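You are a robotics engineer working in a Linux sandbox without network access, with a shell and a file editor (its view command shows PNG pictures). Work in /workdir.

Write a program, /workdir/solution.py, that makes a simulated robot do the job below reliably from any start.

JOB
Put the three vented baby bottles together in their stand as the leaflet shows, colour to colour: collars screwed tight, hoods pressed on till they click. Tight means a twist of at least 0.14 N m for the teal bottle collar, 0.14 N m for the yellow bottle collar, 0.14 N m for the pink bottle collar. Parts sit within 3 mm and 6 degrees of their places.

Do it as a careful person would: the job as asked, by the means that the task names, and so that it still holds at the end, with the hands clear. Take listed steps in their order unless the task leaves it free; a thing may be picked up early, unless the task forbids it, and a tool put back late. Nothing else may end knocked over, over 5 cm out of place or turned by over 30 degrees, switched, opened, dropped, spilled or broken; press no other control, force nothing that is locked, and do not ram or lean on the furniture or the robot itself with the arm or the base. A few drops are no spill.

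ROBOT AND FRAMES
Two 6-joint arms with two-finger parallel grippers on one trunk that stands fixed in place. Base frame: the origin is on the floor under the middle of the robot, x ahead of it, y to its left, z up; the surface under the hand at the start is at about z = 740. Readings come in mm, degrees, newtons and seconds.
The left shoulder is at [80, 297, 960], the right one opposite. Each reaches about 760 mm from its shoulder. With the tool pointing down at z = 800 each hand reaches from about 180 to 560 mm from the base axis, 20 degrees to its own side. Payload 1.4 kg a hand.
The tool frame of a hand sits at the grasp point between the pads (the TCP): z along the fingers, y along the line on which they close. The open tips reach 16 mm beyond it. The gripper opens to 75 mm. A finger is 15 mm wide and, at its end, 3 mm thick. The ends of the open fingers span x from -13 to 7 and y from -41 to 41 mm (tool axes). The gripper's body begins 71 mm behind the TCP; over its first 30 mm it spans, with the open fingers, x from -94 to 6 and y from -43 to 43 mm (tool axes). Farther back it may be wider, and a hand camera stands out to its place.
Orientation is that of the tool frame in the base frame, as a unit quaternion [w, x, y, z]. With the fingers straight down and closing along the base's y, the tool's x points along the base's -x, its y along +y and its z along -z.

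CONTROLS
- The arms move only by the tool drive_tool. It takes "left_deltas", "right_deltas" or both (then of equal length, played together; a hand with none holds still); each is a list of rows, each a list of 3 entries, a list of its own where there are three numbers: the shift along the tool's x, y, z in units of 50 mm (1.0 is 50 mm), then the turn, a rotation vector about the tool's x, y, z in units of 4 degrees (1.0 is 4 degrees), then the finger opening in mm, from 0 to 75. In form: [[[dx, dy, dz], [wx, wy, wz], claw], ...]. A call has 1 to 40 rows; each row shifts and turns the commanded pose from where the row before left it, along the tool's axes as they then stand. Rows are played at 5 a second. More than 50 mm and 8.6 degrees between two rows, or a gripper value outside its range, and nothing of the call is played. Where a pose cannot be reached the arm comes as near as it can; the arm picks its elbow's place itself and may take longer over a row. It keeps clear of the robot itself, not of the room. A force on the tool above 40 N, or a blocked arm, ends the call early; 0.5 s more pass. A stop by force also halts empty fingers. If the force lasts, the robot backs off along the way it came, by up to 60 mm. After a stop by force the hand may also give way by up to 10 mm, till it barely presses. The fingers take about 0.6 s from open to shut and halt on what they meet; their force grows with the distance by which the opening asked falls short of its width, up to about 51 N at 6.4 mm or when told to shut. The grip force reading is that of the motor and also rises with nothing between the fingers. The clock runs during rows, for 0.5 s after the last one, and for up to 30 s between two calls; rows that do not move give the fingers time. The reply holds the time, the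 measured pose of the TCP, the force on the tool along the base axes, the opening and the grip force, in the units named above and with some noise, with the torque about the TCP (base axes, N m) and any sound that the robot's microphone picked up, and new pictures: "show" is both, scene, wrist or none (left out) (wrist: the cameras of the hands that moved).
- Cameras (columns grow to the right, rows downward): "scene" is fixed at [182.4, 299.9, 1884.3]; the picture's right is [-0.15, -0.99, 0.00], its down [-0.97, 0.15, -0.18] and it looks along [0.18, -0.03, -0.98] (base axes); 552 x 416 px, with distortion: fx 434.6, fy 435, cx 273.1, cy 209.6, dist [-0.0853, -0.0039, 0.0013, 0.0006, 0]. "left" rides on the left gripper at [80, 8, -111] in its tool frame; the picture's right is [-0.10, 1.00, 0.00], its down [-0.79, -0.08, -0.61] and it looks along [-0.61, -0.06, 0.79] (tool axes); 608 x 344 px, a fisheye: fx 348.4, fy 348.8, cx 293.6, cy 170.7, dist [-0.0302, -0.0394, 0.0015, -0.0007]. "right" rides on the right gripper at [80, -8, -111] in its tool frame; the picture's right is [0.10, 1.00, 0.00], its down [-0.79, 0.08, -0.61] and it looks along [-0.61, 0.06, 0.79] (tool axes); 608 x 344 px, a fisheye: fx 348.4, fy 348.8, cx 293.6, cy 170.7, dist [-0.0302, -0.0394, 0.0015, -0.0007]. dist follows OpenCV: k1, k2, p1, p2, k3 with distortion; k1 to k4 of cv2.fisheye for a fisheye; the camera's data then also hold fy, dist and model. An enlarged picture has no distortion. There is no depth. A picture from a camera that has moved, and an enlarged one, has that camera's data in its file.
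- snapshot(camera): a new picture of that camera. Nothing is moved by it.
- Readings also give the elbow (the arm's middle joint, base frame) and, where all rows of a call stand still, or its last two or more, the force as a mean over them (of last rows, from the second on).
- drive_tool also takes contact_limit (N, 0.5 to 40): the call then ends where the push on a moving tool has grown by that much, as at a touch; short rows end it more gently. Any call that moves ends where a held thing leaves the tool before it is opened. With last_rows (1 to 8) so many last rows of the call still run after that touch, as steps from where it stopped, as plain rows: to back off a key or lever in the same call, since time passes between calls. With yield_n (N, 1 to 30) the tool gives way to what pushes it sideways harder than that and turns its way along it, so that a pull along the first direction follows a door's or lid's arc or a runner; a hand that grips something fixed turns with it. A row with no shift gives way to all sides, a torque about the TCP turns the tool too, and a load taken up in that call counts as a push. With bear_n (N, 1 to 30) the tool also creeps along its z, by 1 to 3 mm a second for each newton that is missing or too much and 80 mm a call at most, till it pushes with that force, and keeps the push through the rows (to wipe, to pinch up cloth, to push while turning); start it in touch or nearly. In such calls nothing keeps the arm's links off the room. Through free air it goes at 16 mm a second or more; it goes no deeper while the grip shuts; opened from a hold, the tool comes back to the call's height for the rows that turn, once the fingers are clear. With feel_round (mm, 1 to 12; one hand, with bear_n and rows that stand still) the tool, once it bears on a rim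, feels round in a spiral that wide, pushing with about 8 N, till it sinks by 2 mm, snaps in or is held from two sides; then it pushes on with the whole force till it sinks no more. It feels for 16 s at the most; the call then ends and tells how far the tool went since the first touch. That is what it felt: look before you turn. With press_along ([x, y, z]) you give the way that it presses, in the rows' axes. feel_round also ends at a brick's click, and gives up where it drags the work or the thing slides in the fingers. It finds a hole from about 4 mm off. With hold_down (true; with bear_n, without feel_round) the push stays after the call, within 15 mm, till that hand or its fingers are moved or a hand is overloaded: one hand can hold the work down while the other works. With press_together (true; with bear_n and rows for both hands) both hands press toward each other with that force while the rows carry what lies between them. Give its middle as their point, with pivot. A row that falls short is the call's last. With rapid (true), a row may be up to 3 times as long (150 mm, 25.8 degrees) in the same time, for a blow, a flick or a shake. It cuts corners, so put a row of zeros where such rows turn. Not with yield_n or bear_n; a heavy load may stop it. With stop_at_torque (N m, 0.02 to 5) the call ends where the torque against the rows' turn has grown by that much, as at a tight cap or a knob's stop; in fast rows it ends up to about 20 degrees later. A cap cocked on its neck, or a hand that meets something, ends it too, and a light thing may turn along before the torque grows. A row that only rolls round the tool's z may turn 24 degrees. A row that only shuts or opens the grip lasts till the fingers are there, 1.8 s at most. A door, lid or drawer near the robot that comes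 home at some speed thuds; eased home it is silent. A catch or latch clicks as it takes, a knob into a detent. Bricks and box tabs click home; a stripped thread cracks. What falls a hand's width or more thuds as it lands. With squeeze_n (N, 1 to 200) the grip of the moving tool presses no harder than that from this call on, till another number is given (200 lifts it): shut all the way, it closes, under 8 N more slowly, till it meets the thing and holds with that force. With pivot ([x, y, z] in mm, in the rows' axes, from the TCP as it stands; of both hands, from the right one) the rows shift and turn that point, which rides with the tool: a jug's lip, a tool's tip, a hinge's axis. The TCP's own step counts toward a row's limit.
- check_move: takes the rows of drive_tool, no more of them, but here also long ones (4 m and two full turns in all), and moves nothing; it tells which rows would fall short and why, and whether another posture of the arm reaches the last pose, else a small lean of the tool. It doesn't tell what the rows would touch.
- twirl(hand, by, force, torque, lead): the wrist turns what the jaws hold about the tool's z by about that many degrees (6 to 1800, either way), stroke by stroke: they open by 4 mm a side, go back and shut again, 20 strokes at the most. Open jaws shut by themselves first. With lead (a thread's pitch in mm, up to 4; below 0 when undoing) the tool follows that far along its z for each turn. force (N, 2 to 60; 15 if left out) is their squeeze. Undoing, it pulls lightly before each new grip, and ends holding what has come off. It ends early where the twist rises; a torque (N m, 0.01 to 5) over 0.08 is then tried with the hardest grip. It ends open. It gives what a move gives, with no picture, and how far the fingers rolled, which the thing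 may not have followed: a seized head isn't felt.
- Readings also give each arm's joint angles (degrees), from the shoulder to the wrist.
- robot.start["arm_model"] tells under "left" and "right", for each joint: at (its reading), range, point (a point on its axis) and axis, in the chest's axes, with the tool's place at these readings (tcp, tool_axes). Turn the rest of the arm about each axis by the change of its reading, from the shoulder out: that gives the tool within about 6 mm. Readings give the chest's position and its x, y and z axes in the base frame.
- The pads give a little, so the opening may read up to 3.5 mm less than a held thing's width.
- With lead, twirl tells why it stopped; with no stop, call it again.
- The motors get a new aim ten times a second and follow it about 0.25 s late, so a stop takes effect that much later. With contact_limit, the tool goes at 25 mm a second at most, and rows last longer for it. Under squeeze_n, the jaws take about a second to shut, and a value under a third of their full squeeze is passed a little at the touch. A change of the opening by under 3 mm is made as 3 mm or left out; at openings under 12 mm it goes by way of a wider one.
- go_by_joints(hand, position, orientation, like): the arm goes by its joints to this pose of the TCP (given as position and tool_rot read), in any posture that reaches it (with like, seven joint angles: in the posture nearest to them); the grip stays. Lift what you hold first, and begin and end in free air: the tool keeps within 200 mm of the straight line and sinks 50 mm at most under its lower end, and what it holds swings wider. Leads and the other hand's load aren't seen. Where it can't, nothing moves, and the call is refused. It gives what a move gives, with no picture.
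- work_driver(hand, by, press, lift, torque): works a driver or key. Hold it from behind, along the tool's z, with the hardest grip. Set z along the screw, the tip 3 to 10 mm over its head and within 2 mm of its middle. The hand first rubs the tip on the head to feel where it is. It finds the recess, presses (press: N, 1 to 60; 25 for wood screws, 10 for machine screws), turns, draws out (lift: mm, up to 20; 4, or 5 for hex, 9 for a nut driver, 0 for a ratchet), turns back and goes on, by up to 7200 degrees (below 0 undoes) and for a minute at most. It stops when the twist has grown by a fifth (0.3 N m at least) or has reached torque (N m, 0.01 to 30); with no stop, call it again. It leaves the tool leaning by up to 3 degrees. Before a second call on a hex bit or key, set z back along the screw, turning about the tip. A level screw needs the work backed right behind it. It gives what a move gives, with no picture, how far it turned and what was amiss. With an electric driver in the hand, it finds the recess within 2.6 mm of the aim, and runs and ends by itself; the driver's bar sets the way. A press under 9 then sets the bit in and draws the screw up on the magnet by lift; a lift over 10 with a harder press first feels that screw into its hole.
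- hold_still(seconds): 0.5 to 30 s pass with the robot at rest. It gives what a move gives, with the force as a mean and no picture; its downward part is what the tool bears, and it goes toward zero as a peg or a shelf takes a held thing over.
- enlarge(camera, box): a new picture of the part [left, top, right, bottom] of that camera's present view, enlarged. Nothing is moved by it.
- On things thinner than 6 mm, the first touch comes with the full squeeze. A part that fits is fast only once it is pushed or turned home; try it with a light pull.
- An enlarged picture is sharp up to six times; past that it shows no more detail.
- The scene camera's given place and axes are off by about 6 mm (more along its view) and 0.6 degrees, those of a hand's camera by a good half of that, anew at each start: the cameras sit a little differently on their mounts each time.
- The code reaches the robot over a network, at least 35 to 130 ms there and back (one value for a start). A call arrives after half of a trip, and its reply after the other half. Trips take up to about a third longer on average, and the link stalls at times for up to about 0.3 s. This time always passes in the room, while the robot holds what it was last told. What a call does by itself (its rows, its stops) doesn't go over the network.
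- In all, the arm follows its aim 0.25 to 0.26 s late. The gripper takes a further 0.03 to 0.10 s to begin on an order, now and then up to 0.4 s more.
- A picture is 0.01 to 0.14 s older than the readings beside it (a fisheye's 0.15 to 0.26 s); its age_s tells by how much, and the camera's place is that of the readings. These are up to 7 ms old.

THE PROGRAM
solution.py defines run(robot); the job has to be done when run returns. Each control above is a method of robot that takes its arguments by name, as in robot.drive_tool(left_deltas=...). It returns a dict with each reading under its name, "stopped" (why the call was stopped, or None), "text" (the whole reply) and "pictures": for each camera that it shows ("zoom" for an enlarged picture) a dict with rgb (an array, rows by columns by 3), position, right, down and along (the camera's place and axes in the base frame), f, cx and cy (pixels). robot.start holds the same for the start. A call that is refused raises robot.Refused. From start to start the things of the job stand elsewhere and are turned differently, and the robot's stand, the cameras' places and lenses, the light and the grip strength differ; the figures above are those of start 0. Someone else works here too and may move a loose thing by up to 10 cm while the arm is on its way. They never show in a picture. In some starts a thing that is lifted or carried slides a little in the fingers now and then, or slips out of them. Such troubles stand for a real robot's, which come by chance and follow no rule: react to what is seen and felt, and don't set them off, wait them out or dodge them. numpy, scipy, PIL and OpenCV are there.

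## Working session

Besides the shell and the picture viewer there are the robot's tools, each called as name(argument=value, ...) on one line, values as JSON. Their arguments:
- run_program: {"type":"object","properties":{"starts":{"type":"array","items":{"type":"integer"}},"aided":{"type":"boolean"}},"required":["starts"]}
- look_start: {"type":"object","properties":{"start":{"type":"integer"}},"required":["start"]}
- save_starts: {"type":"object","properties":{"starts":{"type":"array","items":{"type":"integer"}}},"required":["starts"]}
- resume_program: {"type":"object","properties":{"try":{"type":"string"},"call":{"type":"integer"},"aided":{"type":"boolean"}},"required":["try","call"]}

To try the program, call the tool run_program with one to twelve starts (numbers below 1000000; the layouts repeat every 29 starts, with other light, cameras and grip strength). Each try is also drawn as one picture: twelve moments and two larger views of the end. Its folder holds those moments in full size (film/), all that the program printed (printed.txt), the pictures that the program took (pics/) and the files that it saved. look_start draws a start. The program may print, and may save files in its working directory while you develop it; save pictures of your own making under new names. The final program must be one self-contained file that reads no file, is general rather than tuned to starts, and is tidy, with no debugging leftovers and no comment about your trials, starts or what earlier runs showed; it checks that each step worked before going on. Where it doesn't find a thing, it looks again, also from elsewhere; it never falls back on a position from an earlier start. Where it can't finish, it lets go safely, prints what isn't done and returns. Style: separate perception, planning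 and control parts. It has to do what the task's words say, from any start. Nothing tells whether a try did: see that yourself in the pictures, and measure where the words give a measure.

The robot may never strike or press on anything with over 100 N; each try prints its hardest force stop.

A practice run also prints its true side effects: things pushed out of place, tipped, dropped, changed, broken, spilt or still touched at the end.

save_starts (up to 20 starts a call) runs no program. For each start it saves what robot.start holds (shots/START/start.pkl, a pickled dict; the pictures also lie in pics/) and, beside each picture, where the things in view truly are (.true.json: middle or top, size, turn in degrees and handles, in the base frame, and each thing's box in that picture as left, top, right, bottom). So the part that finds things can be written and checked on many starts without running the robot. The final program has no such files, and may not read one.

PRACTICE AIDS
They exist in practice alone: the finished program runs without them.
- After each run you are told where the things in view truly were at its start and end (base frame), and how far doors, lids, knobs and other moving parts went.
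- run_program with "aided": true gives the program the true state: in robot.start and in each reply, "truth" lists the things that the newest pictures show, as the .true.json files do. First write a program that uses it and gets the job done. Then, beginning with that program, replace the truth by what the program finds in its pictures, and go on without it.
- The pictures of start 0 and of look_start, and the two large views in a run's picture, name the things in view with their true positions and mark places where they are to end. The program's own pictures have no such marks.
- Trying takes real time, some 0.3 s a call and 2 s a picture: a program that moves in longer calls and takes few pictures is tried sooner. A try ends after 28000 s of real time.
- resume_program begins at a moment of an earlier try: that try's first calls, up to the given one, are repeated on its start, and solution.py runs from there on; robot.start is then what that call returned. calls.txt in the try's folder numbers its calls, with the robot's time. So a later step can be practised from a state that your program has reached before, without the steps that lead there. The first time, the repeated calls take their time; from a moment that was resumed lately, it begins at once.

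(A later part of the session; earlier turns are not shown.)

```bash
cd /workdir && cat src/a_geometry.py src/d_atlas.py
```

```text
import collections
import contextlib
import copy
import functools
import itertools

import cv2
import numpy as np
from scipy.linalg import block_diag
from scipy.spatial.transform import Rotation

# ======================================================================================
# Geometry: rotations and the arms' kinematics. Lengths are in mm, angles in radians.
# ======================================================================================

TABLE = 740.0
UP = np.array([0.0, 0.0, 1.0])
DEG = np.pi / 180
SIDES = {"left": -1, "right": 1}
POINTING_DOWN = np.diag([-1.0, 1.0, -1.0])
UPPER_ARM = 264.0
FOREARM = np.array([245.0, 0.0, 60.0])
WRIST_LINK = 74.0
WRIST_TO_TCP = np.array([44.0, 0.0, 166.3])
PINCH = np.array([1.5, 0.0, 11.0])
WIDEST = 75.0
JOINT_LOW = np.array([-110, -70, 27, -83, -80, -112]) * DEG
JOINT_HIGH = np.array([110, 110, 165, 84, 80, 112]) * DEG


def rot(axis, angle):
    """Rotation matrices about one of the three axes, for an angle or an array of angles."""
    i, j = (axis + 1) % 3, (axis + 2) % 3
    matrix = np.zeros(np.shape(angle) + (3, 3))
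    matrix[..., axis, axis] = 1
    matrix[..., i, i] = matrix[..., j, j] = np.cos(angle)
    matrix[..., j, i] = np.sin(angle)
    matrix[..., i, j] = -matrix[..., j, i]
    return matrix


rot_x, rot_y, rot_z = (functools.partial(rot, axis) for axis in range(3))


def turn(vector):
    """The rotation matrix of a rotation vector."""
    return cv2.Rodrigues(np.array(vector, float))[0]


def turn_of(matrix):
    """The rotation vector of a rotation matrix."""
    return Rotation.from_matrix(matrix).as_rotvec()


def unit(v):
    return v / (np.linalg.norm(v, axis=-1, keepdims=True) + 1e-12)


def swing(a, b):
    """The shortest rotation that takes direction a to direction b."""
    return turn(unit(np.cross(a, b) + [1e-9, 0, 0]) * angle_between(a, b))


def angle_between(a, b):
    return np.arctan2(np.linalg.norm(np.cross(a, b)), np.dot(a, b))


def heading(azimuth):
    return rot_z(azimuth)[..., 0]


def flat_distance(a, b):
    return float(np.hypot(a[0] - b[0], a[1] - b[1]))


def tool_axes(azimuth, lean):
    """The tool with its jaws closing level and its fingers leaning from plumb toward the azimuth."""
    return rot_z(azimuth) @ rot_y(-lean) @ POINTING_DOWN


def arm_base(side):
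    return np.array([60.0, -300.0 * SIDES[side], 960.0])


def skeleton(side, q):
    """Shoulder, elbow, pitch joint, wrist point, TCP and tool axes of the ideal arm."""
    q = np.moveaxis(q, -1, 0)
    plane = rot_z(q[0])
    shoulder = arm_base(side) + plane[..., 0] * 20
    elbow = shoulder + (plane @ rot_y(q[1]))[..., 2] * UPPER_ARM
    pitch_joint = elbow + plane @ rot_y(q[1] + q[2] - np.pi / 2) @ FOREARM
    link = plane @ rot_y(q[1] + q[2] + q[3] - np.pi)
    wrist = pitch_joint - link[..., 2] * WRIST_LINK
    axes = link @ rot_x(-q[4]) @ rot_z(-q[5]) @ POINTING_DOWN
    return shoulder, elbow, pitch_joint, wrist, wrist + axes @ WRIST_TO_TCP, axes


def forward(side, q):
    return skeleton(side, q)[4:]


def inverse(side, tcp, axes):
    """Joint angles of the ideal arm with its elbow up; not a number beyond its reach."""
    wrist = tcp - axes @ WRIST_TO_TCP - arm_base(side)
    azimuth = np.arctan2(wrist[..., 1], wrist[..., 0])
    hand = rot_z(-azimuth) @ axes @ POINTING_DOWN
    pitch, sway = np.arctan2(hand[..., 0, 2], hand[..., 2, 2]), np.arcsin(np.clip(hand[..., 1, 2], -1, 1))
    rolled = rot_x(sway) @ rot_y(-pitch) @ hand
    out = np.hypot(wrist[..., 0], wrist[..., 1]) + np.sin(pitch) * WRIST_LINK - 20
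    up = wrist[..., 2] + np.cos(pitch) * WRIST_LINK
    cosine = (UPPER_ARM ** 2 + out ** 2 + up ** 2 - FOREARM @ FOREARM) / (2 * UPPER_ARM * np.hypot(out, up))
    shoulder = np.arctan2(out, up) - np.arccos(np.where(np.abs(cosine) < 1, cosine, np.nan))
    forearm = np.arctan2(np.cos(shoulder) * UPPER_ARM - up, out - np.sin(shoulder) * UPPER_ARM)
    elbow = forearm + np.arctan2(FOREARM[2], FOREARM[0]) + np.pi / 2 - shoulder
    return np.stack([azimuth, shoulder, elbow, pitch + np.pi - shoulder - elbow, sway,
                     -np.arctan2(rolled[..., 1, 0], rolled[..., 0, 0])], -1)


def freedom(q):
    """How far the joint nearest to one of its limits is from it; negative where there are no such angles."""
    return np.nan_to_num(np.minimum(q - JOINT_LOW, JOINT_HIGH - q).min(-1), nan=-1)


def jacobian(side, q, point=None):
    """How a point riding with the tool (rows 0-2) and the tool's turn (rows 3-5) follow the joints."""
    shoulder, elbow, pitch_joint, wrist, tcp, axes = skeleton(side, q)
    across = rot_z(q[0])[:, 1]
    sway_axis = -(rot_z(q[0]) @ rot_y(q[1] + q[2] + q[3] - np.pi))[:, 0]
    joint_axes = np.array([UP, across, across, across, sway_axis, axes[:, 2]])
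    pivots = np.array([arm_base(side), shoulder, elbow, pitch_joint, wrist, wrist])
    return np.vstack([np.cross(joint_axes, (tcp if point is None else point) - pivots).T, joint_axes.T])


def weight_torques(side, q):
    """Roughly the torque (N m) with which the arm's own weight loads each joint."""
    shoulder, elbow, pitch_joint, wrist, _, axes = skeleton(side, q)
    masses = np.array([1.5, 1.0, 0.45, 1.1])
    centres = np.stack([(shoulder + elbow) / 2, (elbow + pitch_joint) / 2, wrist, wrist + 70 * axes[..., 2]], -2)
    plane, torques = rot_z(q[..., 0]), np.zeros(q.shape)
    for k, pivot in enumerate((shoulder, elbow, pitch_joint)):
        torques[..., k + 1] = ((centres[..., k:, :] - pivot[..., None, :]) @ plane)[..., 0] @ masses[k:]
    torques[..., 4] = -70 * masses[3] * np.sin(q[..., 4]) * np.cos(q[..., 1:4].sum(-1) - np.pi)
    return torques * 9.81e-3


class ArmModel:
    """Where an arm and its camera truly are for given motor readings.

    The errors: 6 joint offsets, 4 flexes under weight, 6 plays, the base's shift (3) and tilt (2),
    and the camera mount's shift (3) and turn (3).
    """

    OFFSET, FLEX, PLAY = slice(0, 6), slice(6, 10), slice(10, 16)
    SHIFT, TILT, MOUNT = slice(16, 19), slice(19, 21), slice(21, 27)
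    EXPECTED = np.r_[np.zeros(6), np.array([0, 0, 0.25, 1.4]) * DEG,
                     np.array([0.11, 0.08, 0.02, 0.04, 0.18, 0.07]) * DEG, 0, 0, 0, 0, -0.8 * DEG, np.zeros(6)]
    SPREAD = np.r_[np.array([1.5, 1.5, 1.5, 3, 3, 3, 0.06, 0.1, 0.4, 0.8]) * DEG, np.full(6, 0.06 * DEG),
                   12, 12, 5, 0.7 * DEG, 0.7 * DEG, 4, 3, 4, np.full(3, 0.4 * DEG)]

    def __init__(self, side, errors=None):
        self.side = side
        self.errors = self.EXPECTED.copy() if errors is None else errors
        s = SIDES[side]
        u, _, v = np.linalg.svd(np.array([[0.098 * s, 0.995, 0], [-0.787, 0.078 * s, -0.612],
                                          [-0.609, 0.06 * s, 0.791]]).T)
        self.nominal_mount = np.array([80.5, -8.0 * s, -111.0]), u @ v

    def bend(self, q, slack):
        e = self.errors
        return e[self.OFFSET] + np.r_[0, e[self.FLEX], 0] * weight_torques(self.side, q) - e[self.PLAY] * slack

    def mount(self):
        e = self.errors[self.MOUNT]
        return self.nominal_mount[0] + e[:3], turn(e[3:]) @ self.nominal_mount[1]

    def tool(self, q, slack=0):
        tcp, axes = forward(self.side, q + self.bend(q, slack))
        base, tilt = arm_base(self.side), turn(np.r_[self.errors[self.TILT], 0])
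        return base + self.errors[self.SHIFT] + (tcp - base) @ tilt.T, tilt @ axes

    def camera(self, q, slack=0):
        (tcp, axes), (place, view) = self.tool(q, slack), self.mount()
        return tcp + axes @ place, axes @ view

    def joints(self, tcp, axes, slack=0):
        """The readings at which the tool truly has this pose."""
        base, tilt = arm_base(self.side), turn(np.r_[self.errors[self.TILT], 0])
        q = inverse(self.side, base + (tcp - base - self.errors[self.SHIFT]) @ tilt, tilt.T @ axes)
        return q - self.bend(q - self.errors[self.OFFSET], slack)


# ======================================================================================
# Perception, part 3: one filter for the errors of arms and cameras and the parts' places.
# ======================================================================================

def besides(things, *excluded):
    return [thing for thing in things if thing not in excluded]


def register(view, bodies, screens, doubt, prior):
    """Corrects the pose of a view by the bodies in it; doubt is the angle by which they may seem off."""
    def all_edges(spacing):
        found = [Edges.of(view, body, besides(screens, body), spacing) for body in bodies]
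        return Edges.joined([edges.only(edges.outline) for edges in found])

    if doubt > 0.35 * DEG:
        edges = all_edges(5)
        if len(edges) < 10:
            return
        edges = edges.only(np.unique(np.linspace(0, len(edges) - 1, 250).astype(int)))
        best, sweep = (0, view.axes), np.arange(-20, 21) * 0.4 * DEG
        sweep = sweep[np.abs(sweep) <= 3 * doubt]
        for roll in sweep[np.abs(np.arange(len(sweep)) - len(sweep) // 2) % 4 == 0]:
            turns = np.array(list(itertools.product(sweep, sweep, [roll])))
            choices = view.axes @ Rotation.from_rotvec(turns).as_matrix()
            merits = edges.evidence(view, view.project_own((edges.points - view.eye) @ choices))
            best = max(best, (merits.max(), choices[merits.argmax()]), key=lambda choice: choice[0])
        view.axes = best[1]
    total = np.zeros(6)
    for reach in (10, 8, 6, 4, 3, 2) if doubt > 0.7 * DEG else (4, 2):
        edges = all_edges(6)
        if len(edges) < 10:
            return
        step, _ = robust_step(view.leverage(edges), *edges.match(view, reach), reach / 3, 4 * prior, -total)
        view.shift(step)
        total += step


class Atlas:
    """A Kalman filter over the scene camera's error, both arms' errors and the foot of every known part."""

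    COLUMNS = {"scene": np.arange(6), "left": np.arange(6, 33), "right": np.arange(33, 60)}
    JITTER = np.diag(np.r_[np.full(3, 0.3), np.full(3, 0.1 * DEG)] ** 2)
    DRIFT = np.r_[np.array([0.03, 0.03, 0.03, 0.05, 0.05, 0.05]) * DEG, np.zeros(21)]

    def __init__(self):
        self.models = {side: ArmModel(side) for side in SIDES}
        self.state = np.r_[np.zeros(6), ArmModel.EXPECTED, ArmModel.EXPECTED]
        self.covariance = np.diag(np.r_[7, 7, 9, np.full(3, 0.6 * DEG), ArmModel.SPREAD, ArmModel.SPREAD] ** 2)
        self.bodies = []

    def columns(self, body):
        return 60 + 3 * self.bodies.index(body) + np.arange(3)

    def add(self, body, spread=(30, 30, 0.3)):
        self.bodies.append(body)
        self.state = np.r_[self.state, body.foot]
        self.covariance = np.pad(self.covariance, (0, 3))
        self.loosen(body, spread)

    def remove(self, body):
        columns = self.columns(body)
        self.state = np.delete(self.state, columns)
        self.covariance = np.delete(np.delete(self.covariance, columns, 0), columns, 1)
        self.bodies.remove(body)

    def loosen(self, body, spread):
        columns = self.columns(body)
        self.covariance[columns, columns] += np.square(spread)

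    def adopt(self, state, covariance):
        self.state, self.covariance = state, (covariance + covariance.T) / 2
        for side, model in self.models.items():
            model.errors = state[self.COLUMNS[side]]
        for body, foot in zip(self.bodies, state[60:].reshape(-1, 3)):
            body.foot = foot.copy()

    def learn_mount(self, side, picture, gap):
        """Takes the hand camera's place on its gripper from the outline of the open fingers."""
        model, view, columns = self.models[side], View(picture), self.COLUMNS[side][ArmModel.MOUNT]
        view.eye, view.axes = model.mount()
        information = fit_mount(view, gap)
        seen = np.r_[view.eye - model.nominal_mount[0], turn_of(view.axes @ model.nominal_mount[1].T)]
        noise = 4 * np.linalg.inv(information + 1e-4 * np.eye(6)) + self.JITTER
        gain = self.covariance[:, columns] @ np.linalg.inv(self.covariance[np.ix_(columns, columns)] + noise)
        self.adopt(self.state + gain @ (seen - self.state[columns]), self.covariance - gain @ self.covariance[columns])

    def sight_lines(self, camera, bodies, state):
        """The bodies' middles in a camera's axes, and how they follow the state and the camera's pose."""
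        columns = self.COLUMNS[camera.name]
        eye, axes = camera.pose(state[columns])
        nudged = [camera.pose(state[columns] + 1e-5 * e) for e in np.eye(len(columns))]
        by_errors = np.array([np.r_[e - eye, turn_of(a @ axes.T)] for e, a in nudged]).T / 1e-5
        rays = np.array([state[self.columns(body)] + body.middle() - body.foot - eye for body in bodies])
        by_pose = np.vstack([axes.T @ np.hstack([-np.eye(3), np.cross(np.eye(3), ray)]) for ray in rays])
        by_state = np.zeros((len(by_pose), len(state)))
        by_state[:, columns] = by_pose @ by_errors
        for k, body in enumerate(bodies):
            by_state[3 * k:3 * k + 3, self.columns(body)] = axes.T
        return (rays @ axes).ravel(), by_state, by_pose, by_errors

    def landmarks(self, view):
        shown = [body for body in self.bodies if view.shows(view.project(body.middle()), -15)
                 and (body.middle() - view.eye) @ view.axes[:, 2] > 40]
        return sorted(shown, key=lambda body: np.linalg.norm(body.middle() - view.eye))

    def orient(self, view, camera, screens):
        """Finds the pose of a new view from the known parts in it."""
        columns, bodies = self.COLUMNS[camera.name], self.landmarks(view)[:12]
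        if camera.name in SIDES:
            self.covariance[columns, columns] += self.DRIFT ** 2
        if bodies:
            rays, by_state, _, by_errors = self.sight_lines(camera, bodies, self.state)
            spreads = np.diag(by_state @ self.covariance @ by_state.T).reshape(-1, 3)[:, :2].mean(1)
            doubt = np.median(np.sqrt(spreads) / np.linalg.norm(rays.reshape(-1, 3), axis=1))
            prior = by_errors @ self.covariance[np.ix_(columns, columns)] @ by_errors.T + 9 * self.JITTER
            register(view, bodies, screens, doubt, np.linalg.inv(prior))

    def learn(self, view, camera, screens, most=None, among=None):
        """Updates everything from an oriented view; returns the parts that it shows where they were thought."""
        fits = {body: Fit(view, body, besides(screens, body), reaches=(4, 2, 1.5))
                for body in self.landmarks(view)[:most] if among is None or body in among}
        bodies = [body for body, fit in fits.items() if fit.quality > 0.55 and fit.count >= 14]
        while bodies:
            seen = np.ravel([(fits[body].body.middle() - view.eye) @ view.axes for body in bodies])
            noise = block_diag(*(view.axes.T @ fits[body].scatter(view) @ view.axes for body in bodies))
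            state = self.state
            for _ in range(2):
                rays, by_state, by_pose, _ = self.sight_lines(camera, bodies, state)
                surprise = seen - rays + by_state @ (state - self.state)
                weight = np.linalg.inv(by_state @ self.covariance @ by_state.T + by_pose @ self.JITTER @ by_pose.T + noise)
                gain = self.covariance @ by_state.T @ weight
                state = self.state + gain @ surprise
            pulls = (weight @ surprise).reshape(-1, 3)
            oddness = [pull @ np.linalg.solve(weight[3 * k:3 * k + 3, 3 * k:3 * k + 3], pull)
                       for k, pull in enumerate(pulls)]
            if max(oddness) < 25:
                self.adopt(state, self.covariance - gain @ by_state @ self.covariance)
                break
            del bodies[int(np.argmax(oddness))]
        view.eye, view.axes = camera.pose(self.state[self.COLUMNS[camera.name]])
        return bodies


class SceneCamera:
    name = "scene"

    def __init__(self, view):
        self.eye, self.axes = view.eye, view.axes

    def pose(self, errors):
        return self.eye + errors[:3], turn(errors[3:]) @ self.axes


class HandCamera:
    def __init__(self, side, q, slack):
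        self.name, self.q, self.slack, self.model = side, q, slack, ArmModel(side)

    def pose(self, errors):
        self.model.errors = errors
        return self.model.camera(self.q, self.slack)
```

```bash
cd /workdir && cat src/c_finding.py; cat exp/trace.py; cat tmp/sights.py tmp/t10.py L.sh dev.sh mk.sh
```

```text
# ======================================================================================
# Perception, part 2: finding things by their colour and confirming them by their edges.
# ======================================================================================

COLOURS = ("teal", "yellow", "pink")
HUES = {"teal": (180, 16, 0.2), "pink": (13, 22, 0.18), "yellow": (-72, 18, 0.24)}
MATERIALS = {"bottle": "white", "capped": "white", "vent": "blue", "teat": "yellow"}
OTHER_TILTS = {"well": (), "bottle": (90, 180), "capped": (90,), "vent": (78, 180), "teat": (108,),
               "collar": (90, 180), "hood": (92, 180)}
SHOULDER = 92.0
RACK_HEIGHT = 82.0
HANGING = RACK_HEIGHT - 66.5


def ramp(values, low, high):
    return np.clip((values - low) / (high - low), 0, 1).astype(np.float32)


class Palette:
    """How well each pixel of a view matches each material, with the blue table as the white balance."""

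    def __init__(self, view):
        logs = np.log(cv2.GaussianBlur(view.rgb.astype(np.float32), (0, 0), 0.7) + 8)
        chroma, light = logs[..., 0] - logs[..., 1] + 1j * (logs[..., 2] - logs[..., 1]), logs.max(2)
        table = (np.abs(chroma - (-0.2 + 0.13j)) < 0.16) & (light > 3.7)
        if table.mean() > 0.02:
            chroma = chroma - np.median(chroma.real[table]) - 1j * np.median(chroma.imag[table]) + (-0.2 + 0.13j)
        light = light - (np.median(light[table]) if table.mean() > 0.02 else 4.6)
        self.chroma = chroma - (0.02 - 0.07j)
        depth, lit = np.abs(self.chroma), ramp(light, -1.5, -1.1)
        self.maps = {name: self.near_hue(hue, width) * ramp(depth, 0.7 * least, 1.3 * least) * lit
                     for name, (hue, width, least) in HUES.items()}
        bluish = self.near_hue(140, 14) * lit
        self.maps["blue"] = bluish * ramp(depth + 0.15 * np.clip(light, -0.4, 0.7), 0.39, 0.47)
        self.maps["table"] = bluish * ramp(depth, 0.1, 0.18) * (1 - self.maps["blue"])
        greenish = ramp((self.chroma * np.exp(130j * DEG)).real, 0.045, 0.085)
        self.maps["green"] = greenish * ramp(-depth, -0.3, -0.22) * ramp(light, -0.4, -0.1)
        self.maps["white"] = (1 - greenish) * ramp(-depth, -0.22, -0.14) * ramp(light, -0.1, 0.25)
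        self.maps["paper"] = ramp(self.chroma.real, -0.1, -0.04) * ramp(light, -0.1, 0.25)

    def near_hue(self, hue, width):
        return ramp(-np.abs(np.angle(self.chroma * np.exp(-1j * hue * DEG))), -(width + 8) * DEG, -width * DEG)


def material(body):
    return MATERIALS.get(body.kind, body.colour)


def resting(part, xy, tilt=0.0, yaw=0.0):
    """A part at rest on the table with its middle over xy and its axis tilted toward the yaw."""
    axis, lowest = UP * np.cos(tilt) + heading(yaw) * np.sin(tilt), part.shape.corners @ [-np.sin(tilt), np.cos(tilt)]
    return part.moved(np.r_[xy - axis[:2] * part.shape.height / 2, TABLE - lowest.min()], axis)


def stands(body):
    return abs(body.axis[2]) > 0.999 and not hangs(body)


def hangs(body):
    return body.kind == "vent" and body.axis[2] > 0.9 and body.foot[2] > TABLE + 8


def colour_share(view, body, others, image):
    """How much of a body, just inside its outline, is marked in an image; None if too little of it shows."""
    edges = Edges.of(view, body, others)
    pixels = edges.pixels - edges.across * max(1.5, 2 / view.pixel_size(body.middle()))
    pixels = pixels[edges.outline & ((edges.points - body.foot) @ body.axis < SHOULDER)]
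    return float(sample(image, pixels).mean()) if len(pixels) >= 12 else None


def miscoloured(view, body, others):
    """Whether a coloured part plainly has one of the other colours."""
    return body.kind not in MATERIALS and any((colour_share(view, body, others, view.palette().maps[colour]) or 0) > 0.6
                                              for colour in besides(COLOURS, body.colour))


def blot_out(view, body, image):
    rings = heading(np.arange(0, 360, 20) * DEG) @ body.axes().T
    circles = [view.project(body.at(h) + (r + 1) * rings) for r, h in body.shape.corners]
    if (body.middle() - view.eye) @ view.axes[:, 2] > 40:
        for pair in zip(circles, circles[1:]):
            cv2.fillConvexPoly(image, cv2.convexHull(np.vstack(pair).round().astype(np.int32)), 0)


def band_colour(view, bottle, others):
    """The colour of the band round a bottle's shoulder, where the view shows it plainly."""
    out = heading(np.arange(0, 360, 8) * DEG) @ bottle.axes().T
    band, wall = bottle.at(76.8) + 26.3 * out, bottle.at(68) + 26.3 * out
    plain = view.clear(view.project(band)) & (np.linalg.norm(view.project(band) - view.project(wall), axis=1) > 3)
    plain &= (unit(view.eye - band) * out).sum(1) > 0.25
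    for screen in others:
        plain[plain] = ~screen.screens(band[plain], view.eye)
    if plain.sum() >= 5:
        chroma = view.palette().chroma
        tints = np.array([sample(np.dstack([chroma.real, chroma.imag]).astype(np.float32), view.project(points[plain]))
                          for points in (band, wall)])
        tint = np.median(tints[0] - tints[1], axis=0) @ [1, 1j]
        for colour in COLOURS:
            if abs(tint) > 0.12 and abs(np.angle(tint * np.exp(-1j * HUES[colour][0] * DEG))) < 28 * DEG:
                return colour
    return None


class Slab:
    """A flat rectangle, given by its middle and its two half sides."""

    def __init__(self, middle, first, second):
        self.frame = np.array([middle, first, second], float)

    def placed(self, xy, yaw):
        middle, first, second = self.frame @ rot_z(yaw).T
        return Slab(middle + [*xy, TABLE], first, second)

    def points(self, spacing):
        a, b = (np.linspace(-1, 1, int(2 * np.linalg.norm(side) / spacing) + 2) for side in self.frame[1:])
        return np.array([(1, *pair) for pair in itertools.product(a, b)]) @ self.frame

    def coordinates(self, points):
        middle, first, second = self.frame
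        return (points - middle) @ np.linalg.inv([first, second, unit(np.cross(first, second))])

    def screens(self, points, eye):
        near, far = self.coordinates(points), self.coordinates(eye)
        crossing = near + (far - near) * near[:, 2:] / (near[:, 2:] - far[2] + 1e-9)
        return (near[:, 2] * far[2] < 0) & (np.abs(crossing[:, :2]) < 1).all(1)


RACK = [Slab((0, 0, RACK_HEIGHT), (25, 0, 0), (0, 89, 0)), Slab((0, 0, 3), (39, 0, 0), (0, 90, 0)),
        Slab((0, 88, 42), (25, 0, 0), (0, 0, 40)), Slab((0, -88, 42), (25, 0, 0), (0, 0, 40))]
LEAFLET = [Slab((72, 0, 130), (72, 0, 130), (0, 210, 0)), Slab((75, 0, 2), (75, 0, 0), (0, 210, 0))]


class Plan:
    """Views redrawn as seen from above, in layers at different heights over the table."""

    CELL = 3.0
    LOW, HIGH = np.array([150.0, -600.0]), np.array([840.0, 800.0])

    def __init__(self, views, around=None, reach=None):
        self.views, self.layers = views, {}
        self.maps = [{name: image.copy() for name, image in view.palette().maps.items()} for view in views]
        self.corner, end = (self.LOW, self.HIGH) if around is None else (around[:2] - reach, around[:2] + reach)
        self.cells = np.stack(np.meshgrid(*(np.arange(a, b, self.CELL) for a, b in zip(self.corner, end)),
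                                          indexing="ij"), -1)

    def layer(self, height, name=None):
        """In how many views each cell shows this material, or without a name shows at all."""
        if height not in self.layers:
            points = np.dstack([self.cells, np.full(self.cells.shape[:2], TABLE + height)])
            pixels = [view.project(points) for view in self.views]
            self.layers[height] = [(p, view.clear(p) & ((points - view.eye) @ view.axes[:, 2] > 20))
                                   for view, p in zip(self.views, pixels)]
        if (height, name) not in self.layers:
            self.layers[height, name] = sum(shown * (np.float32(1) if name is None else sample(maps[name], p))
                                            for maps, (p, shown) in zip(self.maps, self.layers[height]))
        return self.layers[height, name]

    def grid(self, radius):
        steps = np.arange(-int(radius / self.CELL), int(radius / self.CELL) + 1) * self.CELL
        return np.stack(np.meshgrid(steps, steps, indexing="ij"), -1)

    def overlap(self, height, name, stencil):
        return cv2.filter2D(self.layer(height, name), -1, stencil.astype(np.float32), borderType=cv2.BORDER_CONSTANT)

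    def likeness(self, body):
        """How much each cell looks as if this body, given with its middle over the origin, stood there."""
        grid = self.grid(np.hypot(body.shape.radius, np.hypot(*body.axis[:2]) * body.shape.height / 2) + 10)
        merit, shown, cells = 0, 0, 1e-9
        for height in range(8, 108, 10):
            inside = body.shape.contains((np.dstack([grid, np.full(grid.shape[:2], TABLE + height)]) - body.foot)
                                         @ body.axes()).astype(np.uint8)
            if inside.any():
                halo = cv2.dilate(inside, np.ones((7, 7))) - cv2.dilate(inside, np.ones((3, 3)))
                merit += self.overlap(height, material(body), inside - 0.6 * halo * (inside.sum() / halo.sum()))
                shown += self.overlap(height, None, inside)
                cells += inside.sum()
        return merit / np.maximum(shown, 0.7 * cells)

    def fixture(self, patches):
        """The best place and yaw for patches (height, material, x, y, half depth, half width), and its merit."""
        grid, best = self.grid(max(abs(patch[3]) + patch[5] for patch in patches) + 20), (0, None, None)
        for yaw in np.arange(-40, 40.1, 2.5) * DEG:
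            own = grid @ rot_z(yaw)[:2, :2]
            stencils = [(height, name, (np.abs(own - (x, y)) < half).all(-1)) for height, name, x, y, *half in patches]
            shares = [self.overlap(height, name, stencil) / (self.overlap(height, None, stencil) + 0.2 * stencil.sum())
                      for height, name, stencil in stencils]
            merit = np.prod(shares[:3], axis=0) * (1 + sum(shares[3:])) / (1 + len(shares[3:]))
            best = max(best, (merit.max(), self.cells.reshape(-1, 2)[merit.argmax()], yaw), key=lambda found: found[0])
        return best


def find_fixtures(views):
    """The slabs of the drying rack and of the leaflet on its easel."""
    plan = Plan(views)
    rack = plan.fixture([(RACK_HEIGHT, "green", 0, 0, 25, 89), (3, "green", 0, 0, 39, 90)])
    leaflet = plan.fixture([(0, "paper", 14, 0, 14, 205), (0, "table", -10, 0, 10, 205), (120, "paper", 66, 0, 20, 205)]
                           + [(0, name, 8, side * y, 8, 15) for name, y in (("paper", 195), ("table", 228)) for side in (-1, 1)])
    return [[slab.placed(*found[1:]) for slab in slabs] if found[0] > 0.08 else []
            for slabs, found in ((RACK, rack), (LEAFLET, leaflet))]


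def confirm(view, guess, others):
    """Fits a guessed part to the view; returns how well its whole outline is borne out, and the part."""
    edges = Edges.of(view, guess, others)
    if edges.outline.sum() < 14:
        return 0, guess
    steps = np.arange(-6, 6.1, min(1.5, 1.5 * view.pixel_size(guess.foot)))
    shifts = np.array(list(itertools.product(steps, steps, [0])))
    moves = view.project(guess.middle() + shifts) - view.project(guess.middle())
    guess = guess.moved(guess.foot + shifts[edges.evidence(view, edges.pixels + moves[:, None]).argmax()])
    fit = Fit(view, guess, others, (4, 4, 0.5), 0 if stands(guess) else 5 * DEG)
    return fit.quality * min(1, 0.25 + fit.shown), fit.body


def seek(view, guess, others, turns, shifts, spread, pivot, squash=np.eye(3)):
    """The best fit of a part that may be off its guess by one of the turns (about its pivot) and one of the shifts."""
    def fitted(body):
        return Fit(view, body, others, spread, 4 * DEG, pivot=pivot, squash=squash)

    best, guesses = fitted(guess), []
    if best.quality < 0.75:
        for vector in turns:
            axis = turn(vector) @ guess.axis
            turned = guess.moved(guess.at(pivot) - pivot * axis, axis)
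            edges = Edges.of(view, turned, others, 8, squash=squash)
            if len(edges) >= 10:
                merits = edges.evidence(view, view.project(edges.points + shifts[:, None]))
                guesses.append((merits.max(), turned.moved(turned.foot + shifts[merits.argmax()])))
    for _, body in sorted(guesses, key=lambda pair: -pair[0])[:4]:
        best = max(best, fitted(body), key=lambda fit: fit.quality + 0.1 * (fit is best))
    return best


def clash(a, b):
    """Whether two parts would take up the same room."""
    spans = [np.array([body.at(h) for h in np.linspace(0.2, 0.8, 4) * body.shape.height]) for body in (a, b)]
    nearest = np.linalg.norm((spans[0][:, None] - spans[1])[..., :2], axis=2).min()
    return nearest < 0.7 * max(a.shape.radius, b.shape.radius) + 6


def overlap_in(view, a, b):
    """Whether two parts would cover much the same pixels of a view."""
    heads = [view.project(body.at(75) if body.kind == "vent" else body.middle()) for body in (a, b)]
    return np.linalg.norm(heads[0] - heads[1]) * view.pixel_size(a.foot) < max(a.shape.radius, b.shape.radius)


def has_support(body, slabs):
    """Whether a part is on the table, or else has the rack's top under its head."""
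    return not hangs(body) or any(np.linalg.norm(slab.points(4) - body.at(67), axis=1).min() < 19 for slab in slabs[:1])


def likely_places(plan, part, toppled):
    """Ways in which a part could be at rest, in the order in which the colours speak for them."""
    models = [resting(part, (0, 0))]
    if part.kind == "vent":
        models.append(models[0].moved(models[0].foot + HANGING * UP))
    if toppled:
        models += [resting(part, (0, 0), tilt * DEG, yaw * DEG) for tilt in OTHER_TILTS[part.kind]
                   for yaw in (range(0, 360, 15) if tilt < 180 else [0])]
    guesses = []
    for model in models:
        merit = cv2.GaussianBlur(plan.likeness(model), (0, 0), 0.7)
        peaks = (merit == cv2.dilate(merit, np.ones((9, 9)))) & (merit > 0.25)
        guesses += [(m, model.moved(model.foot + [*xy, 0])) for m, xy in zip(merit[peaks], plan.cells[peaks])]
    return [guess for _, guess in sorted(guesses, key=lambda pair: -pair[0])]


def find_parts(plan, wanted, known, slabs, toppled=False):
    """Parts like the wanted ones that a view shows besides the known ones, with their merits."""
    view, maps, found, parts = plan.views[0], plan.maps[0], [], {}
    for body in known:
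        blot_out(view, body, maps[material(body)])
    for part in wanted:
        guesses = (guess for guess in likely_places(plan, part, toppled)
                   if has_support(guess, slabs) and not any(clash(guess, body) for body in known))
        count = 40 if toppled else 6 if part.colour else 16
        found += [confirm(view, guess, known + slabs) for guess in itertools.islice(guesses, count)]
    for merit, body in sorted(found, key=lambda pair: -pair[0] - 0.1 * hangs(pair[1])):
< truncated lines 281-298 >
...'])
            if name=='snapshot': _S['picture']=r['pictures'][kw['camera']]
            if r.get('truth') and name!='drive_tool': _S['truth']=r['truth']
            extra=[l for l in r['text'].split('\n') if l and not re.match(r'(clock|left_|right_|chest|taken|left joints|right joints|[\d.]+ times)',l)]
            if extra or r['stopped']: log('[%s]'%name,extra)
            return r
        return g
def tnear(p,r=40):
    return ' | '.join('%s %s t%d z%s'%(t['name'].split()[-1],np.array(t['centre']).astype(int),t['tilt'],t['foot_top_z'][0]) for t in _S['truth'] or [] if flat_distance(t['centre'],p)<r)
def overlay(view,bodies,name,scale=1.0):
    im=cv2.resize(view.rgb[...,::-1],None,fx=scale,fy=scale,interpolation=cv2.INTER_CUBIC).copy()
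    for b in bodies:
        try: px=Edges.of(view,b,[o for o in bodies if o is not b]).pixels
        except Exception: continue
        for u in px: cv2.circle(im,tuple(np.round(((u+.5)*scale-.5)*16).astype(int)),9,(0,0,255),-1,cv2.LINE_AA,4)
    cv2.imwrite(name,im)
def desc(x):
    if isinstance(x,Body): return '%s@%s'%(x,x.foot)+('' if abs(x.axis[2])>.9999 else ' ax%s'%(x.axis/DEG))
    if isinstance(x,Arm): return x.side
    if isinstance(x,Move): return 'Move(%.0f %s %s lean%.0f %s)'%(x.cost,x.side,desc(x.part),np.arccos(-x.held.axis[2])/DEG,desc(x.spot) if x.spot else '')
    return '' if isinstance(x,(View,np.ndarray)) else str(x)
def wrap(cls,name,before=None,after=None,nest=False):
    f=getattr(cls,name)
    def g(self,*a,**k):
        if before: before(self,*a,**k)
        _S['depth']+=nest
        try: r=f(self,*a,**k)
        finally: _S['depth']-=nest
        if after: after(self,r,*a,**k)
        return r
    setattr(cls,name,g)
for _n in ('pick','put_down','insert','run_down','tighten','recover'): wrap(Hands,_n,lambda s,*a,_n=_n:log(_n.upper(),*map(desc,a)),nest=True)
wrap(Job,'search',lambda s:log('SEARCH',s.eyes.missing()),lambda s,r:log('searched; missing',s.eyes.missing()),True)
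wrap(Job,'survey',after=lambda s,r:log('SURVEY',[(b,int(s.eyes.merits[b])) for b in s.eyes.atlas.bodies if s.eyes.merits[b]<3],'missing',s.eyes.missing(),'slabs',[x.frame[0] for x in s.eyes.slabs[::4]],'shift',[m.errors[ArmModel.SHIFT] for m in s.eyes.atlas.models.values()]))
_fits=[]
wrap(Fit,'__init__',after=lambda s,r,*a,**k:_fits.append(s) or _fits.__delitem__(slice(0,-8)))
def _look(s,view,arm=None,**k):
    _S['pic']=_S['n']; _S['view']=view; overlay(view,s.atlas.landmarks(view)[:12]+s.stacked()+s.held(),'v%04d.jpg'%_S['n'])
wrap(Eyes,'look',after=_look)
def _loc(s,r,view,guess,*a,**k):
    f=_fits[-1]
    if not r and f.count>24 or f.quality<.65 and f.count>24 or np.linalg.norm(f.body.foot-guess.foot)>2.5: log('locate',guess,'q%.2f n%d'%(f.quality,f.count),'d',f.body.foot-guess.foot,*(['ax',f.body.axis[:2]/DEG] if abs(f.body.axis[2])<.99999 else []),'' if r else 'FAILED')
    if not r and f.count>24: overlay(view,[f.body],'f%04d.jpg'%_S['n'],1.5)
wrap(Eyes,'locate',after=_loc)
def _ref0(s,view,arm): _S['held']=arm.held; _fits.clear()
def _ref(s,r,view,arm):
    _S['hq']=max(f.quality for f in _fits)
    if not r: overlay(view,s.held(),'f%04d.jpg'%_S['n'],1.5)
    if len(_fits)>1 or not r or np.linalg.norm(arm.held.middle()-_S['held'].middle())>1.5: log('held q',np.array([f.quality*100 for f in _fits]).astype(int),'d',arm.held.middle()-_S['held'].middle(),'ang %.1f'%(angle_between(arm.held.axis,_S['held'].axis)/DEG),'' if r else 'FAILED')
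wrap(Eyes,'refit_held',_ref0,_ref)
import sys
wrap(Eyes,'forget',lambda s,b:b in s.merits and _S['clock']>45 and sys._getframe(2).f_code.co_name!='pick' and log('FORGOT',desc(b),'in',sys._getframe(2).f_code.co_name,'merit %.1f'%s.merits[b]))
wrap(Eyes,'note',lambda s,b,*a:_S['clock']>45 and log('note',desc(b),a[:1]))
wrap(Arm,'settle',lambda s,*a:_S.update(n0=_S['n']),lambda s,r,spot,goal,*a:r and log('settle x%d'%(_S['n']-_S['n0']),'step mm',np.prod(s.fine_step(spot,goal),0)[Arm.FINE]))
wrap(Hands,'close_on',after=lambda s,r,arm,part:log('gap',arm.gap))
wrap(Hands,'lower',after=lambda s,r,arm,well,axes:log('lowered',r,'F',arm.force))
wrap(Hands,'press_home',after=lambda s,r,arm:log('pressed',r))
wrap(Arm,'orbit',after=lambda s,r,centre,axis,angle,*a,**k:log('orbit %.0f'%(angle/DEG),'off',s.where(PINCH)-centre,'M %.2f'%(s.moment@axis),'F',s.force))
KIND=dict(bottle='bottle',tube='vent',teat='teat',collar='collar',hood='hood',stand='stand')
def tfind(kind,p):
    c=[t for t in _S['truth'] or [] if KIND.get(t['name'].split()[-1])==kind and np.linalg.norm(t['centre']-p)<35]
    return min(c,key=lambda t:np.linalg.norm(t['centre']-p)) if c else None
def _sight(s,r,arm,well):
    h=arm.held.carried(*arm.pose()); view=_S['view']; out=unit((h.middle()-view.eye)*[1,1,0]); B=np.array([out,np.cross(UP,out),UP])
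    e=68 if h.kind=='vent' else 0; msg=['sight',h.kind,'lean %.0f'%(np.arccos(-arm.held.axis[2])/DEG),'est',B@(h.at(e)-r.at(e)),'tilt',(B@h.axis/DEG)[:2]]
    a,b=tfind(h.kind,h.middle()),tfind('bottle',well.at(62)) if well.stack and h.kind!='bottle' else None
    if a and b:
        true=np.array(a['centre'])-b['centre']+[0,0,54+8-HANDLING[h.kind].seat-h.shape.height/2]
        msg+=['ERR',B@(h.middle()-r.middle()-true),'truetilt',a['tilt']]
        pickle.dump(dict(pic=_S['picture'],eye=view.eye,axes=view.axes,pose=arm.pose(),gap=arm.gap,kind=h.kind,before=(_S['held'].foot,_S['held'].axis),after=(arm.held.foot,arm.held.axis),well=well.foot,stack=[(x.kind,x.foot) for x in well.stack],seat=r.foot,a=a,b=b),open('s%04d.pkl'%_S['n'],'wb'))
    log(*msg,'q%.0f'%(100*_S['hq']))
wrap(Hands,'sight_seat',after=_sight)
_cs=Hands.check_seated
def _check(s,arm,well):
    try: _cs(s,arm,well)
    finally: log('truth:',tnear(well.foot))
def _fos(s,r,view,seat):
    f=max(_fits,key=lambda f:f.quality); m=HANDLING[seat.kind].mouth
    log('onseat',seat,'q%.2f n%d'%(f.quality,f.count),'d',f.body.at(m)-seat.at(m),'ax',f.body.axis[:2]/DEG,'' if r else 'FAILED')
    if not r: overlay(view,[f.body],'f%04d.jpg'%_S['n'],1.5)
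wrap(Eyes,'find_on_seat',lambda *a:_fits.clear(),_fos)
Hands.check_seated=_check
_print=print
def _p(*a): log('>>>',*a); _print(*a)
class Pick(pickle.Pickler):
    def reducer_override(s,o):
        if isinstance(o,Shape): return (str,('SHAPE',))
        if type(o).__module__==Job.__module__ and not isinstance(o,type):
            return (dict,(),None,None,iter([('__cls',type(o).__name__),('__vars',[(k,[*v.items()] if k=='merits' else v) for k,v in vars(o).items() if k!='robot'])]))
        return NotImplemented
def revive(o,robot,memo):
    if id(o) in memo: return memo[id(o)]
    if isinstance(o,dict) and '__cls' in o:
        c=globals()[o['__cls']]; x=memo[id(o)]=c.__new__(c)
        for k,v in o['__vars']: v=revive(v,robot,memo); setattr(x,k,dict(v) if k=='merits' else v)
        if c is Body: x.shape=SHAPES[x.kind]
        elif c in (Rig,Eyes): x.robot=robot
        return x
    if isinstance(o,dict): x=memo[id(o)]={}; x.update({k:revive(v,robot,memo) for k,v in o.items()}); return x
    if isinstance(o,list): x=memo[id(o)]=[]; x.extend(revive(v,robot,memo) for v in o); return x
    if type(o) is tuple: return tuple(revive(v,robot,memo) for v in o)
    return o
def _ck(s,step):
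    Pick(open('ck%04d.pkl'%_S['n'],'wb')).dump(s); log('== advance',step,'cpu %.0f'%time.process_time())
    if step==STOP_AT: raise KeyboardInterrupt
wrap(Job,'advance',_ck)
RESUME=STOP_AT=None
if os.path.exists('/workdir/exp/options.py'): exec(open('/workdir/exp/options.py').read())
def run(robot):
    global print
    robot=Logged(robot); job=Job(robot)
    if RESUME:
        raw=pickle.load(open(RESUME,'rb')); job=revive(raw,robot,{}); job.survey=lambda:None; _S['n']=int(RESUME[-8:-4])
        robot.start=pickle.load(open(os.path.dirname(RESUME)+'/start.pkl','rb'))
    pickle.dump(dict(pictures=dict(scene=robot.start['pictures']['scene'])),open('start.pkl','wb'))
    print=lambda *a,**k: _print(*a,**k) if k else _p(*a)
    for phase in (job.carry_out,job.stand_back):
        try: phase()
        except (Setback,robot.Refused) as trouble: print('Stopping:',trouble)
        except KeyboardInterrupt: break
        except Exception: print(traceback.format_exc()[-900:]); break
    job.report()
exec(open('/workdir/tmp/off.py').read())
np.set_printoptions(precision=1)
def load(f):
    D=pickle.load(open(f,'rb')); v=View(D['pic']); v.eye,v.axes=D['eye'],D['axes']; hide_fingers(v,*D['pose'],D['gap'])
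    D['view']=v; D['B']=Body(D['kind'],None,*D['before']).carried(*D['pose']); D['A']=Body(D['kind'],None,*D['after']).carried(*D['pose'])
    S=Body(D['kind'],None,D['seat']); D['true']=S.middle()+np.array(D['a']['centre'])-D['b']['centre']+[0,0,62-HANDLING[D['kind']].seat-S.shape.height/2]
    out=unit((S.middle()-v.eye)*[1,1,0]); D['basis']=np.array([out,np.cross(UP,out),UP]); D['name']=f.split('/')[-2][4:]+'/'+f[-8:-4]
    D['others']=[Body(k,None,D['well']+p) for k,p in D['stack']]
    return D
def err(D,body): return D['basis']@(body.middle()-D['true'])
exec(open('/workdir/tmp/sights.py').read())
R=[]
for f in sorted(glob.glob('/workdir/runs/032_start*/s0[0-6]*.pkl')):
    D=load(f)
    if D['kind']!='hood' or D['a']['tilt']>6: continue
    y=D['pose'][1][:,1]; g=Body('hood',None,D['true']-22.5*UP); res=[]
    for k in (1,.99,.98,.97,.96,.95):
        F=Fit(D['view'],g,D['others'],(2,2,2),2*DEG,squash=np.eye(3)-(1-k)*np.outer(y,y),pivot=13); res.append((F.quality,err(D,F.body)@D['basis']@unit(g.middle()-D['view'].eye)))
    print(D['name'],'gap',round(D['gap'],1),'lean %.0f'%(np.arccos(-D['before'][1][2])/DEG),'q',(np.array(res)[:,0]*100).astype(int),'depth err',np.array(res)[:,1])
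#!/bin/bash
# L.sh run_dir from to [exclude regex]
awk -v a=$2 -v b=$3 '{n=substr($1,2)+0} n>=a&&n<=b' runs/$1/log.txt | grep -vE "RECOVER|advance|forget|${4:-XXXX}" | sed 's/  */ /g; s/stand \[[^|]*| //; s/\[ /[/g' | cut -c1-200
#!/bin/bash
cd /workdir && ./mk.sh src/[a-z]_*.py exp/trace.py
#!/bin/bash
cat "$@" > /workdir/solution.py && python3 -m py_compile /workdir/solution.py && echo built $(wc -l < /workdir/solution.py)
```

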